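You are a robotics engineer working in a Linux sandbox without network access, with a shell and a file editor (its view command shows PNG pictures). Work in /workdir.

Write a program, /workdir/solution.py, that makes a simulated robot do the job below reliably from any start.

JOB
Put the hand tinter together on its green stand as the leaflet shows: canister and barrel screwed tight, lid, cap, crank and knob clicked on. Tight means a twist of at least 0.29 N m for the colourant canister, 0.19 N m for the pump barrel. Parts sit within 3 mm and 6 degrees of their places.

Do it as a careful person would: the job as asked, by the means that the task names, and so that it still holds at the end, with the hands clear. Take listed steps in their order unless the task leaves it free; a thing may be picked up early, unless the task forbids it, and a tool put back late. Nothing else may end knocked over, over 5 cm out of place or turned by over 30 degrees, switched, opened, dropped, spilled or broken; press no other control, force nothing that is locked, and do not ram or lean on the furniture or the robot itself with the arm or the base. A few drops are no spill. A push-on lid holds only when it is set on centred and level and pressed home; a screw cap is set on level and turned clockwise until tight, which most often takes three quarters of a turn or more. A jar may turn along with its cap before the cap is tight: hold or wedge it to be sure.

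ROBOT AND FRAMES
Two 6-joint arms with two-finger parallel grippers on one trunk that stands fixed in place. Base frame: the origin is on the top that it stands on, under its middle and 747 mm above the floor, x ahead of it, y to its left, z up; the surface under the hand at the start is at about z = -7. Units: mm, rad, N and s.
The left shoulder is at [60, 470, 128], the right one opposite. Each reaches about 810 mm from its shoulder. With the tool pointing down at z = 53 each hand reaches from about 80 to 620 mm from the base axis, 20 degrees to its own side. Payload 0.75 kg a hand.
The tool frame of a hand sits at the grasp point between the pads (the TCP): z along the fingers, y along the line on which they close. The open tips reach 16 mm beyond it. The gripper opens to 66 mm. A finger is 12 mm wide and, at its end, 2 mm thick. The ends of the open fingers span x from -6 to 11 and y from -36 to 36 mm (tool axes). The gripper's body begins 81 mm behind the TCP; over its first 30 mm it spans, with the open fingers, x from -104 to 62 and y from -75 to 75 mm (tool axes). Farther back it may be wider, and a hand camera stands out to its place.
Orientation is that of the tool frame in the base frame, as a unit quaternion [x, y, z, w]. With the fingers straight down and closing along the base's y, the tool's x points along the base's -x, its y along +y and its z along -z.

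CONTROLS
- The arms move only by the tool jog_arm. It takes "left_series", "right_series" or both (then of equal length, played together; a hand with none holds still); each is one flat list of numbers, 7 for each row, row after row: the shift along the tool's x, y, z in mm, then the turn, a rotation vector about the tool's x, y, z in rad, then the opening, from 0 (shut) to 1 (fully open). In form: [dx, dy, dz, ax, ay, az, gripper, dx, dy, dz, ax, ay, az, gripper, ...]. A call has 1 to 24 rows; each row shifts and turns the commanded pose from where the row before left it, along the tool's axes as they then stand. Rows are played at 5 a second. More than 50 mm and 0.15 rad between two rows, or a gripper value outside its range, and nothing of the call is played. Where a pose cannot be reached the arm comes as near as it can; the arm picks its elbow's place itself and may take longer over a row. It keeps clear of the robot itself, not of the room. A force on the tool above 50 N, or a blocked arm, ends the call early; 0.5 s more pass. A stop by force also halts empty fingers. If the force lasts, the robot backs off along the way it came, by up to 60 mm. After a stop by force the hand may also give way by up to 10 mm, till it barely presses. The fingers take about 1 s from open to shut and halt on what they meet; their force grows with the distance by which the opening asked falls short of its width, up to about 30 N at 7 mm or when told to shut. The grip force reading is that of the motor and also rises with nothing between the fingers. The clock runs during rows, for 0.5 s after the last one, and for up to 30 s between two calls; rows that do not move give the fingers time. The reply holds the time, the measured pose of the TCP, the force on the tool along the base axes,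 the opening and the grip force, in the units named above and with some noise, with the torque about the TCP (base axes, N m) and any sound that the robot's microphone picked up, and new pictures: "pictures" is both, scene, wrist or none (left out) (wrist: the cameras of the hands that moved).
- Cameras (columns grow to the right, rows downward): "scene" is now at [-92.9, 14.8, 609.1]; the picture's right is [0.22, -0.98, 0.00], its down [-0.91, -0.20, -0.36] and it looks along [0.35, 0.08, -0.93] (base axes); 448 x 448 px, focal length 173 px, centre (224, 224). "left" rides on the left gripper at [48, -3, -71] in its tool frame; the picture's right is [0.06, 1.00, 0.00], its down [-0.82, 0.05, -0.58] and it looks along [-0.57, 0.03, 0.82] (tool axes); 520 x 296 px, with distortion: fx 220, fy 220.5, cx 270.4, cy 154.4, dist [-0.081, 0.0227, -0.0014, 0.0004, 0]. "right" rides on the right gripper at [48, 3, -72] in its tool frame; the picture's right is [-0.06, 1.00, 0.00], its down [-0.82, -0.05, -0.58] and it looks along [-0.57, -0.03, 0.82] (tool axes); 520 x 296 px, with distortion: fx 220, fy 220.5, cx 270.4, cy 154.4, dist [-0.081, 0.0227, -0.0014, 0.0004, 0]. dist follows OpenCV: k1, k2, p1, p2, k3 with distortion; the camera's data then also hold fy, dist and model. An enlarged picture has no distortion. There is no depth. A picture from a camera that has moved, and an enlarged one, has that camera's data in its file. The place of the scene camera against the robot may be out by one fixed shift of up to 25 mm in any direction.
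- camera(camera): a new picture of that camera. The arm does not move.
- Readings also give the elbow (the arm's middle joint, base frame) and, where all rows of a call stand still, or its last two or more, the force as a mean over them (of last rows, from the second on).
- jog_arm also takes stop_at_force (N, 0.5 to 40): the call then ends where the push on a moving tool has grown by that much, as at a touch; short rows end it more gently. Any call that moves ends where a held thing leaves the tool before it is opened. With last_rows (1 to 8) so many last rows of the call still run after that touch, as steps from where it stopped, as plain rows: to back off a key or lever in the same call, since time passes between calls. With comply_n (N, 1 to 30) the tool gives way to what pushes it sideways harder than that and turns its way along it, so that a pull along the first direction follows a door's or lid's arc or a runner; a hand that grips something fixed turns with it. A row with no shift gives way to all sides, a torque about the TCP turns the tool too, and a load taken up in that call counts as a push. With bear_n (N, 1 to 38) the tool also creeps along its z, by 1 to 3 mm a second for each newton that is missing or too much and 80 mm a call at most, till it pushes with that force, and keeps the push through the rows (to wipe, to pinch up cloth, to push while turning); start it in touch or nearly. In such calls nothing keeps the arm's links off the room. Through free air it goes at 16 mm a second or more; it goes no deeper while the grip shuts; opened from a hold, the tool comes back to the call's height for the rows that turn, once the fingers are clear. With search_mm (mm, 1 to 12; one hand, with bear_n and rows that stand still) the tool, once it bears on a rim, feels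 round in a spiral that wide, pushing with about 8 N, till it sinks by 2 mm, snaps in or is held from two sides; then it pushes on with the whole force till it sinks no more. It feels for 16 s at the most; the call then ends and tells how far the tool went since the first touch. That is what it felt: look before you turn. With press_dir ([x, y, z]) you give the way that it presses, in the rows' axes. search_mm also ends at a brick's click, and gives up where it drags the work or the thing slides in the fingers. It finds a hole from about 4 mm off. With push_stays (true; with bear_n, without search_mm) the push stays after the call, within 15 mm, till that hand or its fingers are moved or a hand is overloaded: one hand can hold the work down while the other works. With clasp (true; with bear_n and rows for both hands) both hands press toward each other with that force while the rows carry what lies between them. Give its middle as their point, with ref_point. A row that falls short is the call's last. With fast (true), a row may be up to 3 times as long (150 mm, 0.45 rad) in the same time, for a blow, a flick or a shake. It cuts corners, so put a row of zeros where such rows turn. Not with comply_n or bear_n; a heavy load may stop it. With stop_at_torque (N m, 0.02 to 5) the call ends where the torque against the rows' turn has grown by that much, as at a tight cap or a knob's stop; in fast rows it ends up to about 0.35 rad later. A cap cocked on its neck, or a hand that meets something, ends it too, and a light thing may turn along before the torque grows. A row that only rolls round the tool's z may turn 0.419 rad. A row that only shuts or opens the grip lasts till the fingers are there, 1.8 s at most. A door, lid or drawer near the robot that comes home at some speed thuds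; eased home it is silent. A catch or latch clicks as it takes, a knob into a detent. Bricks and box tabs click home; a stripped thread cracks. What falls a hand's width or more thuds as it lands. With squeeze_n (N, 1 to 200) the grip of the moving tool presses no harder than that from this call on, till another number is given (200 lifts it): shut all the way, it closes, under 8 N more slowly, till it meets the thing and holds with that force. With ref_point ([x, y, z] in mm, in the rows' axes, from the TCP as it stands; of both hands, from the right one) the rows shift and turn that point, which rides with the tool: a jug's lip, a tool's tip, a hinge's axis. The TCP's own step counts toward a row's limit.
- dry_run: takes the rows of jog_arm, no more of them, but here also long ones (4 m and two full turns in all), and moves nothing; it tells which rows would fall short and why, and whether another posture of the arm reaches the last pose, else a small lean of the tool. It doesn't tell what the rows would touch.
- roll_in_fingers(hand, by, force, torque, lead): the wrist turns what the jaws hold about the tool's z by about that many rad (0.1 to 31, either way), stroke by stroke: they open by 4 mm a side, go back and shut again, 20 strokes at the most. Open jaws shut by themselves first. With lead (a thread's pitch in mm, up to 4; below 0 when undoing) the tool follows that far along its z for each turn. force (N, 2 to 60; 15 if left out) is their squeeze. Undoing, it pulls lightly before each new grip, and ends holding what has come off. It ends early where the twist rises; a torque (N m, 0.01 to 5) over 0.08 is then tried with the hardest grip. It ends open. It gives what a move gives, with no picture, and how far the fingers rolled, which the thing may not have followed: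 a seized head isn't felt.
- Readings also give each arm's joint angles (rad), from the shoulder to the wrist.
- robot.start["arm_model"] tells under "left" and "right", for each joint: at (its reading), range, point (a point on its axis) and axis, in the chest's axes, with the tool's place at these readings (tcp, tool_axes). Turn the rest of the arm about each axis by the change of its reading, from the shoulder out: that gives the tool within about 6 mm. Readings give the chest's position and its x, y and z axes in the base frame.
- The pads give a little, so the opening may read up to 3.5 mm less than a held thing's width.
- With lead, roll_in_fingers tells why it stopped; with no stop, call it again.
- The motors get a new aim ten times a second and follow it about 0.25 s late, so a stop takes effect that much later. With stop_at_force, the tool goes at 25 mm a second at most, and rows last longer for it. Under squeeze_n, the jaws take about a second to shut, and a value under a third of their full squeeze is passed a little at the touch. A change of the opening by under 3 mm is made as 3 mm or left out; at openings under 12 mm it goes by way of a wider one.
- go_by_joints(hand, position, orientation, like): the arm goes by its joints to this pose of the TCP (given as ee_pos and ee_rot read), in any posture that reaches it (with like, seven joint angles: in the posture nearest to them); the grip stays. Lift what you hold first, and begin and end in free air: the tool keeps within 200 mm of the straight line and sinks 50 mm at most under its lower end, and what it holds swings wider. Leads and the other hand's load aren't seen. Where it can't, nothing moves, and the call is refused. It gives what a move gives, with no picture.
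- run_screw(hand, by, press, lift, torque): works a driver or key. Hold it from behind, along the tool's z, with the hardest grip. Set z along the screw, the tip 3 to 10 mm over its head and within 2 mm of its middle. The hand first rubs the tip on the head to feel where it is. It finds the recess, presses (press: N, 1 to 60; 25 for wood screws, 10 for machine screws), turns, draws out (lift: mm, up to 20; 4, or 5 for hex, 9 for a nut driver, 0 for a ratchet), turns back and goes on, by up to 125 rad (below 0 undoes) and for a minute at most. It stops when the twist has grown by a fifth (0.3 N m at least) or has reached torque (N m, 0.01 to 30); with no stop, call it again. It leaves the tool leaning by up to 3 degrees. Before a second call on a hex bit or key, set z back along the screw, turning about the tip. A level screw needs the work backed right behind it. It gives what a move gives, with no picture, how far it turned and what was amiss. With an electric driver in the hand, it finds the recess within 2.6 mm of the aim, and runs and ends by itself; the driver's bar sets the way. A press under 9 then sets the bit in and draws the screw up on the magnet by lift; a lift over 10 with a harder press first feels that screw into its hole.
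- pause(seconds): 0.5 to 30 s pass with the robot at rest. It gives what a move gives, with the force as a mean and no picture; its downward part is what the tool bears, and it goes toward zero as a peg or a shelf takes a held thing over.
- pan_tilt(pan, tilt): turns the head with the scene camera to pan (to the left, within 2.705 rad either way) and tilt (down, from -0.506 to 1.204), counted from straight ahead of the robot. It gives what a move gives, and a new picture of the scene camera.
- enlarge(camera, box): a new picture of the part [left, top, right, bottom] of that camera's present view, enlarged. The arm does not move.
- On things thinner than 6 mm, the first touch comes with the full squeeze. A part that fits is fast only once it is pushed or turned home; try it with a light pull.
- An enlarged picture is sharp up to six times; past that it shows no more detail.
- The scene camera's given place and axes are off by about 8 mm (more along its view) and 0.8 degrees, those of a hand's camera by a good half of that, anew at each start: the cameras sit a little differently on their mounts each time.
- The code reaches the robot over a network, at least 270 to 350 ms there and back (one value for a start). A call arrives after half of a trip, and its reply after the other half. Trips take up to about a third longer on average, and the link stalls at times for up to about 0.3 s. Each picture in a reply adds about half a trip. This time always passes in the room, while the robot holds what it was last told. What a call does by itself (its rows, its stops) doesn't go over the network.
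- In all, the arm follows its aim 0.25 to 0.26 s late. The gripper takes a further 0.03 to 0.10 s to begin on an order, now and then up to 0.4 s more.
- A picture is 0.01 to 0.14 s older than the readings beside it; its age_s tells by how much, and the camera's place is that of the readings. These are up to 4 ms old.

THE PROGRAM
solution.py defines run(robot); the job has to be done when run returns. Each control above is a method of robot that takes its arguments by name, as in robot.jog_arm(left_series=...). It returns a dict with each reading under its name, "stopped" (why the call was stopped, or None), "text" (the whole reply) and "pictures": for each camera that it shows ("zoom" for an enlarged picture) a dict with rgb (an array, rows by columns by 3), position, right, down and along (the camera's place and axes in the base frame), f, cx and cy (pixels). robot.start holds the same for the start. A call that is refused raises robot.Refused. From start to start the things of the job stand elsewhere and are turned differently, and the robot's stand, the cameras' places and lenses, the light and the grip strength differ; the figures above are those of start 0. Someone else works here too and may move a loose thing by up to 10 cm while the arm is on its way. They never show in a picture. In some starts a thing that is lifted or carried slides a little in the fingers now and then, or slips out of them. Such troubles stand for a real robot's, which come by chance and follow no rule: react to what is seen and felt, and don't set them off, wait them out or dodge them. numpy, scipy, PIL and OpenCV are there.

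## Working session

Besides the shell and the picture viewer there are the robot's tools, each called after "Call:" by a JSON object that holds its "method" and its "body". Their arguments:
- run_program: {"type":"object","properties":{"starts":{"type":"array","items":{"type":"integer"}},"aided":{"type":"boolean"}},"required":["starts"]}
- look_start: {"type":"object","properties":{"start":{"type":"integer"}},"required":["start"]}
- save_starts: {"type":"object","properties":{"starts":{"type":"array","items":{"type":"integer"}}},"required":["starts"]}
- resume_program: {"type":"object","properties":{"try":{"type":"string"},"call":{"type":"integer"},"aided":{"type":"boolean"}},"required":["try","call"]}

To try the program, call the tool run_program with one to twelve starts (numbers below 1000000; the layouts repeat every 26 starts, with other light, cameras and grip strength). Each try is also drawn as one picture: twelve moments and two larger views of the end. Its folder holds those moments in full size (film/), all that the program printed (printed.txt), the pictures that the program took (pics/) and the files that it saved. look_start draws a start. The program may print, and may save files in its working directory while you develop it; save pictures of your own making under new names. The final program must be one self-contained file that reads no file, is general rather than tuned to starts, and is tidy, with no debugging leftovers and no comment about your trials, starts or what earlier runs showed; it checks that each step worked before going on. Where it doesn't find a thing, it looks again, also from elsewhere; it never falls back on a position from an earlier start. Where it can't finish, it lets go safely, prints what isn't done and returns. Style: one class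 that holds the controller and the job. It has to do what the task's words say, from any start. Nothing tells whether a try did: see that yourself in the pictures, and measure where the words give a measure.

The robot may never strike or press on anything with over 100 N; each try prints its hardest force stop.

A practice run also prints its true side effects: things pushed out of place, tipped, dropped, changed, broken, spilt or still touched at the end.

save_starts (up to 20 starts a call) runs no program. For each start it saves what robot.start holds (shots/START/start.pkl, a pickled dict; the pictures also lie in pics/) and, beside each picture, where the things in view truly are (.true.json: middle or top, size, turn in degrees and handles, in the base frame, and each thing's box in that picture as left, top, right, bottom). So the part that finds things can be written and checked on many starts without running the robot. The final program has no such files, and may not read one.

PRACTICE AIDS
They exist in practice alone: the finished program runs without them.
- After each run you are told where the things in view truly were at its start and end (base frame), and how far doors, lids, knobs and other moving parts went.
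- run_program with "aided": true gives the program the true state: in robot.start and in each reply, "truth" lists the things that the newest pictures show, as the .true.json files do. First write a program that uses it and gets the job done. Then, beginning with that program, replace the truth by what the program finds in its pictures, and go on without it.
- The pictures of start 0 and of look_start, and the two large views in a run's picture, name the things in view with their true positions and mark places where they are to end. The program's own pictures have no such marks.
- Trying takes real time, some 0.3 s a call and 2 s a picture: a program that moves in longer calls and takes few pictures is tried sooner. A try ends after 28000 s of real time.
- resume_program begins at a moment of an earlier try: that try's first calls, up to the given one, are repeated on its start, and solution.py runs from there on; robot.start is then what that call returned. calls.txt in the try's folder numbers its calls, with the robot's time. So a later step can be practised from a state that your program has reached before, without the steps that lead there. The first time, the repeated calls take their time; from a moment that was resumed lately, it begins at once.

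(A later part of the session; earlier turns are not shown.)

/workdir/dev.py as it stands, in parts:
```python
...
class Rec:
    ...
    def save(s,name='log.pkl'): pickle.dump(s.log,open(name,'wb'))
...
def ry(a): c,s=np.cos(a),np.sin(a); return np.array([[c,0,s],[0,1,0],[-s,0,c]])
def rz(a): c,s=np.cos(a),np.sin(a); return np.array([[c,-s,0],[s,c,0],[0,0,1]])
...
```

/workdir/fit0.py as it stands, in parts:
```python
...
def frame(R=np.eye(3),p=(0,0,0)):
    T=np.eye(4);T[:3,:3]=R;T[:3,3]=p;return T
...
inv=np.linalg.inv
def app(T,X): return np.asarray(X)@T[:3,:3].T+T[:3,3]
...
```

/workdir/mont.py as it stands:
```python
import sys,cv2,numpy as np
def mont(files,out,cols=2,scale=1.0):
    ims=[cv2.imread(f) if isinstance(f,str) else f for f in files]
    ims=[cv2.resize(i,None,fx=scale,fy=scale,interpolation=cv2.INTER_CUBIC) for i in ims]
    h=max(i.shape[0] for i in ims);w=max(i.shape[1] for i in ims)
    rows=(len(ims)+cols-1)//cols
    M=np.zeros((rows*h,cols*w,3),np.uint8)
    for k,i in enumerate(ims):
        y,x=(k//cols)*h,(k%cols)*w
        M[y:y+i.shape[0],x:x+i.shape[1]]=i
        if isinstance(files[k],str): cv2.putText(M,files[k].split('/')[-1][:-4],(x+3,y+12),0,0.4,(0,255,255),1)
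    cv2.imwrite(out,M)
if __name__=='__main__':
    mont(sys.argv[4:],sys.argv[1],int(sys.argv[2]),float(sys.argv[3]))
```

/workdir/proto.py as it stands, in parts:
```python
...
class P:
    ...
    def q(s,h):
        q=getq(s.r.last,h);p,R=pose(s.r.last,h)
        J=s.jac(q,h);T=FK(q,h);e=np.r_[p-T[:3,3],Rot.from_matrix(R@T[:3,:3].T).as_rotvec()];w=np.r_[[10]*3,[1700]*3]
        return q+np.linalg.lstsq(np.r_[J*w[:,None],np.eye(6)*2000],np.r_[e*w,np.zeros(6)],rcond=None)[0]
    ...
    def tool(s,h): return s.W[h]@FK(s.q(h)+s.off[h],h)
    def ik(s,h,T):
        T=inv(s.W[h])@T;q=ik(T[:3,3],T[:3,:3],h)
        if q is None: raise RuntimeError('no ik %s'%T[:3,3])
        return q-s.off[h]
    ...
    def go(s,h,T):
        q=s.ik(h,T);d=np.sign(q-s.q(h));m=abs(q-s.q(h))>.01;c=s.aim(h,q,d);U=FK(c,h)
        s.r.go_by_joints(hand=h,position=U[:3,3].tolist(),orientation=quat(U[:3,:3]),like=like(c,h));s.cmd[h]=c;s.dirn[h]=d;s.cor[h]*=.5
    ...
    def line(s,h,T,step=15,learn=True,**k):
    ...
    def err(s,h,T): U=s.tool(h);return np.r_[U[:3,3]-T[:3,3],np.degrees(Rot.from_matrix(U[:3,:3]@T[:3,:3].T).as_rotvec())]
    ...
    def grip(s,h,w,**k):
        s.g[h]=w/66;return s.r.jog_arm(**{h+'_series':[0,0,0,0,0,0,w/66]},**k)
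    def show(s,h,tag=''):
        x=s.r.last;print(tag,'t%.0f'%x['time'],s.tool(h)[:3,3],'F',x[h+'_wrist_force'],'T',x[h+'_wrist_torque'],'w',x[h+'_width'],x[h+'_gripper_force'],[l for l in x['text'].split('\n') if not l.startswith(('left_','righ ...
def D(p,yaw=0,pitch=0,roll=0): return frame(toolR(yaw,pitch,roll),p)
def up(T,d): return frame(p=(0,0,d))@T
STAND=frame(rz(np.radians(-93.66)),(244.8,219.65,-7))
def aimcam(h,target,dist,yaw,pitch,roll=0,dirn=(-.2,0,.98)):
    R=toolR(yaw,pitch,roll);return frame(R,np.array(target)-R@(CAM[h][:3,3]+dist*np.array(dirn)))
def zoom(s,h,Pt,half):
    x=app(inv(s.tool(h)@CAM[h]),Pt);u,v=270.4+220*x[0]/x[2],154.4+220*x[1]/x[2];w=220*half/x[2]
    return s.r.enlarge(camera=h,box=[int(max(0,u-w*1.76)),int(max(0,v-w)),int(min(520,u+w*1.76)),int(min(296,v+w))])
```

Call:
{"method": "run_program", "body": {"starts": [0], "aided": true}}

```text
start 0: the program ran to its end; ended at 25 s after 20 calls; force stops 0; side effects: none; picture: runs/011_start0/film.png
truly, at the start (base frame, mm): canister seal middle [108.0, 219.0, -3.0], turned 175.0 degrees; stirring paddle middle [330.0, 59.0, 53.0], turned -94.0 degrees; pump valve middle [259.0, 96.0, 5.0], turned 145.0 degrees; pump plunger middle [326.0, -6.0, 50.0], turned -94.0 degrees; dose collar middle [431.0, 124.0, 0.0], turned -102.0 degrees; colourant canister middle [74.0, 133.0, 21.0], turned 30.0 degrees; canister lid middle [403.0, 389.0, 1.0], turned -79.0 degrees; stirring crank middle [167.0, 374.0, 1.0], turned -126.0 degrees; pump barrel middle [218.0, -85.0, 10.0], turned -91.0 degrees; barrel cap middle [145.0, 1.0, 1.0], turned 88.0 degrees; plunger knob middle [315.0, 148.0, 6.0], turned 84.0 degrees; leaflet middle [544.0, -561.0, 125.0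], turned -94.0 degrees; teal t-shirt middle [323.0, -337.0, 24.0], its own corners (two of the hem, then the upper outer ends) [[244.0, -337.0, -6.0], [316.0, -333.0, -6.0], [366.0, -439.0, -6.0], [273.0, -257.0, -6.0]], the middle of its top edge [405.0, -365.0, -3.0], 20% lying open; leaflet middle [600.0, 272.0, 125.0], turned -95.0 degrees
truly, at the end (base frame, mm): canister seal middle [108.0, 219.0, -3.0], turned 175.0 degrees; stirring paddle middle [330.0, 59.0, 53.0], turned -94.0 degrees; pump valve middle [259.0, 96.0, 5.0], turned 145.0 degrees; pump plunger middle [326.0, -6.0, 50.0], turned -94.0 degrees; dose collar middle [431.0, 124.0, 0.0], turned -102.0 degrees; colourant canister middle [74.0, 133.0, 21.0], turned 30.0 degrees; canister lid middle [403.0, 389.0, 1.0], turned -79.0 degrees; stirring crank middle [167.0, 374.0, 1.0], turned -126.0 degrees; pump barrel middle [218.0, -85.0, 10.0], turned -91.0 degrees; barrel cap middle [145.0, 1.0, 1.0], turned 88.0 degrees; plunger knob middle [315.0, 148.0, 6.0], turned 84.0 degrees; teal t-shirt middle [323.0, -337.0, 24.0], its own corners (two of the hem, then the upper outer ends) [[244.0, -337.0, -6.0], [316.0, -333.0, -6.0], [366.0, -439.0, -6.0], [273.0, -257.0, -6.0]], the middle of its top edge [405.0, -365.0, -3.0], 20% lying open; leaflet middle [600.0, 272.0, 125.0], turned -95.0 degrees
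[[ -0.3  -1.   -0.  229.6]
 [ -1.    0.3  -0.  129.4]
 [  0.    0.   -1.  229.4]]
[[ -1.    0.3   0.  230.9]
 [  0.3   1.   -0.  130.3]
 [ -0.   -0.   -1.  231.3]]
[[  0.3   1.   -0.  229.5]
 [  1.   -0.3  -0.  129.5]
 [ -0.   -0.   -1.  228.8]]
[[  1.   -0.3   0.  230.8]
 [ -0.3  -1.   -0.  130. ]
 [  0.    0.   -1.  231.3]]
```

```bash
cd /workdir; R=$(ls -d runs/* | tail -1); python3 - <<E
import cv2,glob
from mont import mont
mont([cv2.rotate(cv2.imread(f),cv2.ROTATE_180) for f in sorted(glob.glob('$R/pics/*zoom.png'))],'/tmp/a.png',3)
E
```

```text
(no output)
```

View /tmp/a.png

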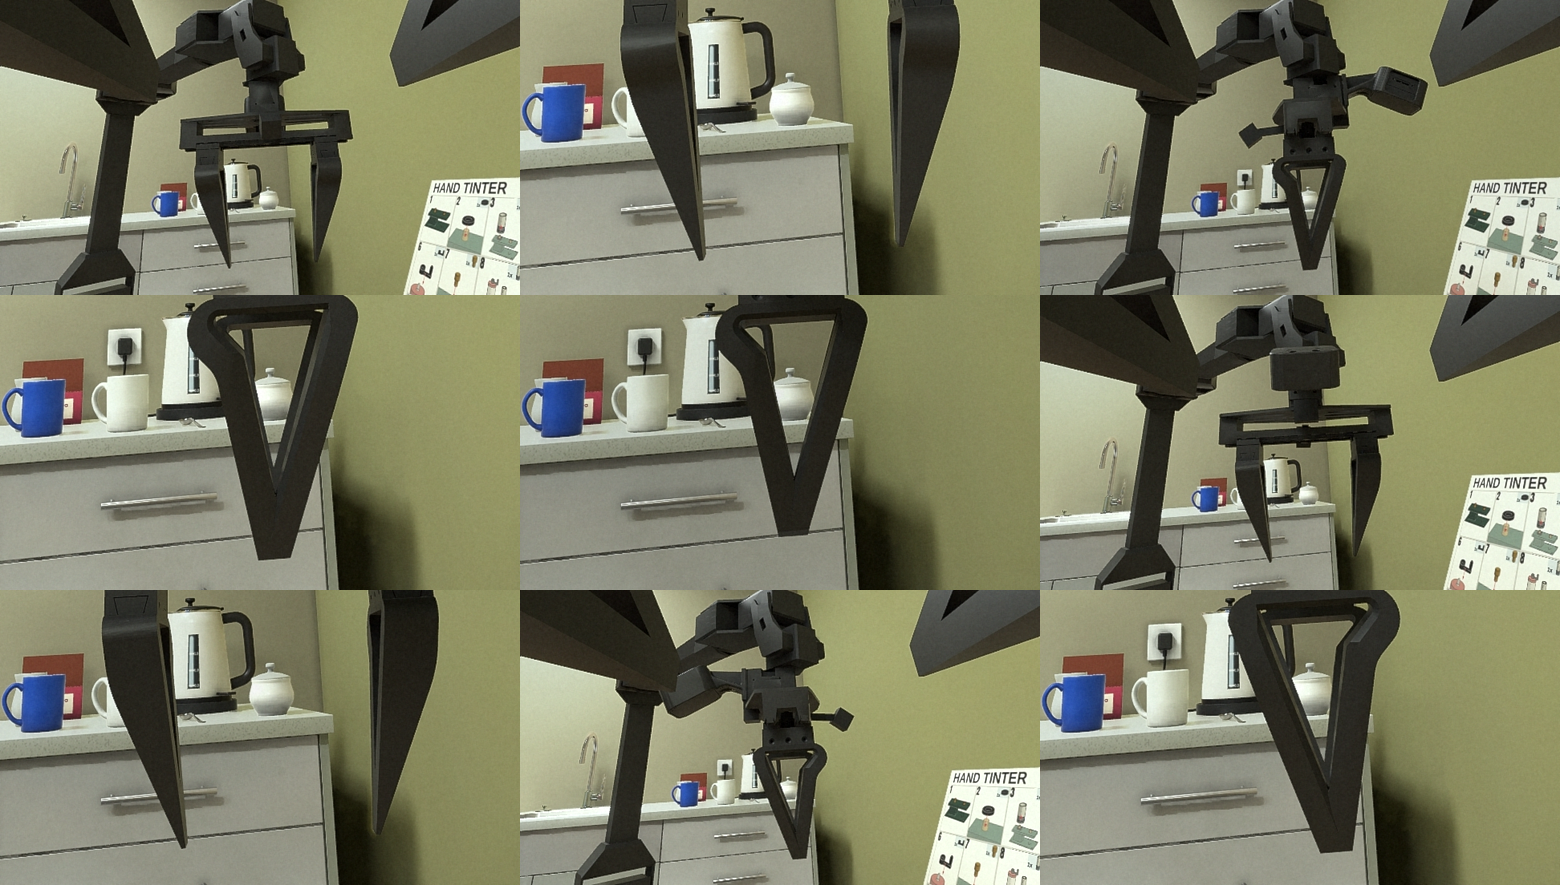

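```bash
cd /workdir
cat >> proto.py <<'E'
def hand_points(w):
    P=[]
    for s in(0,5,11,18,26,35,45,55,65,76,88):
        a=min(5.5+.3*s,28);t=min(2+.33*s,22)
        for x in np.linspace(-a,a,2+int(a/5)):
            for y in(0,t):
                P+=[(x+2,g*(w/2+y),16-s,0) for g in(-1,1)]
    P+=[(x,y,-95,15) for x in(-14,14) for y in np.linspace(-61,61,9)]+[(48,0,-72,14),(32,0,-78,8)]+[(x,y,-128,24) for x in(-82,-55) for y in(-8,8)]+[(0,0,z,36) for z in(-125,-155,-185,-215)]
    return np.array(P)
def sd_box(P,T,half):
    d=abs(app(inv(T),P))-half;return np.linalg.norm(np.maximum(d,0),axis=-1)+np.minimum(d.max(-1),0)
def sd_cyl(P,T,r,hh):
    Q=app(inv(T),P);d=np.stack([np.hypot(Q[...,0],Q[...,1])-r,abs(Q[...,2])-hh],-1);return np.linalg.norm(np.maximum(d,0),axis=-1)+np.minimum(d.max(-1),0)
def tpose(t): return frame(rz(np.radians(t['yaw']))@ry(np.radians(t['tilt'])),t['centre'])
def clear(T,w,truth,skip):
    H=hand_points(w);P=app(T,H[:,:3]);d=[sd_box(P,STAND@frame(p=(0,-5,35)),(85,40,35)),sd_box(P,STAND@frame(p=(0,0,3)),(90,55,3)),sd_cyl(P,STAND@frame(p=(-40,-5,80)),9,11),sd_cyl(P,STAND@frame(p=(45,-5,76)),9,6),sd_cyl(P,frame(p=(0,0,300)),50,400),sd_cyl(P,frame(p=(60,470,60)),75,90)]
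    for n,t in truth.items():
        if n!=skip and 'size' in t:
            if n=='stirring paddle': d+=[sd_cyl(P,tpose(t),6,57),sd_box(P,tpose(t),(21,2,25))]
            elif n=='pump plunger': d+=[sd_cyl(P,tpose(t),6,53)]
            else: d.append(sd_box(P,tpose(t),np.array(t['size'])/2))
    return (np.min(d,0)-H[:,3]).min()
def truth(s):
    for n,k,r in s.r.log:
        for t in r.get('truth',[]): s.truth[t['name']]=t
    return s.truth
def safe(s,h,T,z=260):
    A=s.tool(h)
    if A[2,3]<z-30:
        for zz in(z,z-40,z-80,z-120):
            try: s.ik(h,up(A,zz-A[2,3]));s.line(h,up(A,zz-A[2,3]),step=45,learn=False);break
            except RuntimeError: pass
    for zz in(z,z-40,z-80,z-120):
        try: s.go(h,up(T,max(zz-T[2,3],20)));break
        except RuntimeError: pass
    else: raise RuntimeError('unreachable')
    if s.tool(h)[2,3]-T[2,3]>25: s.line(h,T,step=30)
    else: s.line(h,T)
def descend(s,h,T,hs=(14,7,0),**k):
    for z in hs: x=s.line(h,up(T,z),step=5,**k)
    return x
E
cat > solution.py <<'E'
import sys; sys.path.insert(0,'/workdir')
from proto import *
def run(robot):
    s=P(robot);s.truth={};h='left';t0=time.time();tr=dict(truth(s));TIP=18.5
    try:
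        c=np.array([230,130,250.])
        s.go('right',aimcam('right',c+[0,0,-40],260,75,80,0))
        for name,ztip,dia,half in(('canister seal',1.5,38,30),('canister lid',9.5,58,38),('barrel cap',8.5,34,25),('dose collar',4,24,25),('plunger knob',15,30,25),('pump valve',14,16,22),('stirring paddle',95,12,70),('pump plunger',88,12,70)):
            t=tr[name];w=min(66,dia+16);best=None
            for yaw in range(-180,180,10):
                T=D([*t['centre'][:2],-7+ztip+TIP],yaw)@frame(p=(-2,0,0))
                try: q=s.ik(h,T)
                except RuntimeError: continue
                sc=min(clear(T,w,tr,name),15)-abs(q[5])
                if best is None or sc>best[0]: best=(sc,T,yaw)
            sc,T,yaw=best;print(name,sc,yaw)
            s.grip(h,w);safe(s,h,up(T,25));descend(s,h,T);print(s.err(h,T));s.r.enlarge(camera=h,box=[140,40,400,188])
            s.grip(h,0,squeeze_n=8 if 'seal' in name else 200);s.show(h,'grip');s.r.enlarge(camera=h,box=[140,40,400,188])
            s.line(h,up(T,30),step=8)
            safe(s,h,D(c,-15));s.r.pause(seconds=.5);zoom(s,'right',c+[0,0,-12 if half<50 else -55],half)
            tt=truth(s)[name];print('in hand',app(inv(s.tool(h)),tt['centre']),tt,s.r.last['left_width'])
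            s.go(h,D(c+[0,0 if half<50 else 60,-20],-105,50,90));s.r.pause(seconds=.5);zoom(s,'right',app(s.tool(h),(0,0,12 if half<50 else 90)),half if half<50 else 30)
            safe(s,h,up(T,40));descend(s,h,T,(30,20,12,5,0));s.grip(h,w);s.show(h,'put');s.line(h,up(T,50));print('real',time.time()-t0)
    finally: s.r.save()
E
```

```text
(no output)
```

Call:
{"method": "run_program", "body": {"starts": [0], "aided": true}}

```text
start 0: the program crashed; ended at 0 s after 0 calls; force stops 0; side effects: none; picture: runs/012_start0/film.png
truly, at the start (base frame, mm): canister seal middle [108.0, 219.0, -3.0], turned 175.0 degrees; stirring paddle middle [330.0, 59.0, 53.0], turned -94.0 degrees; pump valve middle [259.0, 96.0, 5.0], turned 145.0 degrees; pump plunger middle [326.0, -6.0, 50.0], turned -94.0 degrees; dose collar middle [431.0, 124.0, 0.0], turned -102.0 degrees; colourant canister middle [74.0, 133.0, 21.0], turned 30.0 degrees; canister lid middle [403.0, 389.0, 1.0], turned -79.0 degrees; stirring crank middle [167.0, 374.0, 1.0], turned -126.0 degrees; pump barrel middle [218.0, -85.0, 10.0], turned -91.0 degrees; barrel cap middle [145.0, 1.0, 1.0], turned 88.0 degrees; plunger knob middle [315.0, 148.0, 6.0], turned 84.0 degrees; leaflet middle [544.0, -561.0, 125.0], turned -94.0 degrees; teal t-shirt middle [323.0, -337.0, 24.0], its own corners (two of the hem, then the upper outer ends) [[244.0, -337.0, -6.0], [316.0, -333.0, -6.0], [366.0, -439.0, -6.0], [273.0, -257.0, -6.0]], the middle of its top edge [405.0, -365.0, -3.0], 20% lying open; leaflet middle [600.0, 272.0, 125.0], turned -95.0 degrees
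truly, at the end (base frame, mm): canister seal middle [108.0, 219.0, -3.0], turned 175.0 degrees; stirring paddle middle [330.0, 59.0, 53.0], turned -94.0 degrees; pump valve middle [259.0, 96.0, 5.0], turned 145.0 degrees; pump plunger middle [326.0, -6.0, 50.0], turned -94.0 degrees; dose collar middle [431.0, 124.0, 0.0], turned -102.0 degrees; colourant canister middle [74.0, 133.0, 21.0], turned 30.0 degrees; canister lid middle [403.0, 389.0, 1.0], turned -79.0 degrees; stirring crank middle [167.0, 374.0, 1.0], turned -126.0 degrees; pump barrel middle [218.0, -85.0, 10.0], turned -91.0 degrees; barrel cap middle [145.0, 1.0, 1.0], turned 88.0 degrees; plunger knob middle [315.0, 148.0, 6.0], turned 84.0 degrees; leaflet middle [544.0, -561.0, 125.0], turned -94.0 degrees; teal t-shirt middle [323.0, -337.0, 24.0], its own corners (two of the hem, then the upper outer ends) [[244.0, -337.0, -6.0], [316.0, -333.0, -6.0], [366.0, -439.0, -6.0], [273.0, -257.0, -6.0]], the middle of its top edge [405.0, -365.0, -3.0], 20% lying open; leaflet middle [600.0, 272.0, 125.0], turned -95.0 degrees
Traceback (most recent call last):
  File "solution.py", line 7, in run
    s.go('right',aimcam('right',c+[0,0,-40],260,75,80,0))
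    ~~~~^^^^^^^^^^^^^^^^^^^^^^^^^^^^^^^^^^^^^^^^^^^^^^^^^
  File "/workdir/proto.py", line 29, in go
    q=s.ik(h,T);d=np.sign(q-s.q(h));m=abs(q-s.q(h))>.01;c=s.aim(h,q,d);U=FK(c,h)
  File "/workdir/proto.py", line 23, in ik
    if q is None: raise RuntimeError('no ik %s'%T[:3,3])
                  ^^^^^^^^^^^^^^^^^^^^^^^^^^^^^^^^^^^^^^
RuntimeError: no ik [185.1 -45.9 236.6]
```

```bash
cd /workdir; R=$(ls -d runs/* | tail -1); cat $R/printed.txt | cut -c1-250; python3 - <<E
import cv2,glob
from mont import mont
F=sorted(glob.glob('$R/pics/*zoom.png'))
mont([cv2.rotate(cv2.imread(f),cv2.ROTATE_180)[:,65:455] for i,f in enumerate(F) if i%4>=2],'/tmp/a.png',4)
mont([cv2.imread(f)[:,65:455] for i,f in enumerate(F) if i%4==1],'/tmp/b.png',4)
E
```

```text
Traceback (most recent call last):
  File "solution.py", line 7, in run
    s.go('right',aimcam('right',c+[0,0,-40],260,75,80,0))
    ~~~~^^^^^^^^^^^^^^^^^^^^^^^^^^^^^^^^^^^^^^^^^^^^^^^^^
  File "/workdir/proto.py", line 29, in go
    q=s.ik(h,T);d=np.sign(q-s.q(h));m=abs(q-s.q(h))>.01;c=s.aim(h,q,d);U=FK(c,h)
  File "/workdir/proto.py", line 23, in ik
    if q is None: raise RuntimeError('no ik %s'%T[:3,3])
                  ^^^^^^^^^^^^^^^^^^^^^^^^^^^^^^^^^^^^^^
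RuntimeError: no ik [185.1 -45.9 236.6]Traceback (most recent call last):
  File "<stdin>", line 4, in <module>
  File "/workdir/mont.py", line 5, in mont
    h=max(i.shape[0] for i in ims);w=max(i.shape[1] for i in ims)
ValueError: max() iterable argument is empty
```

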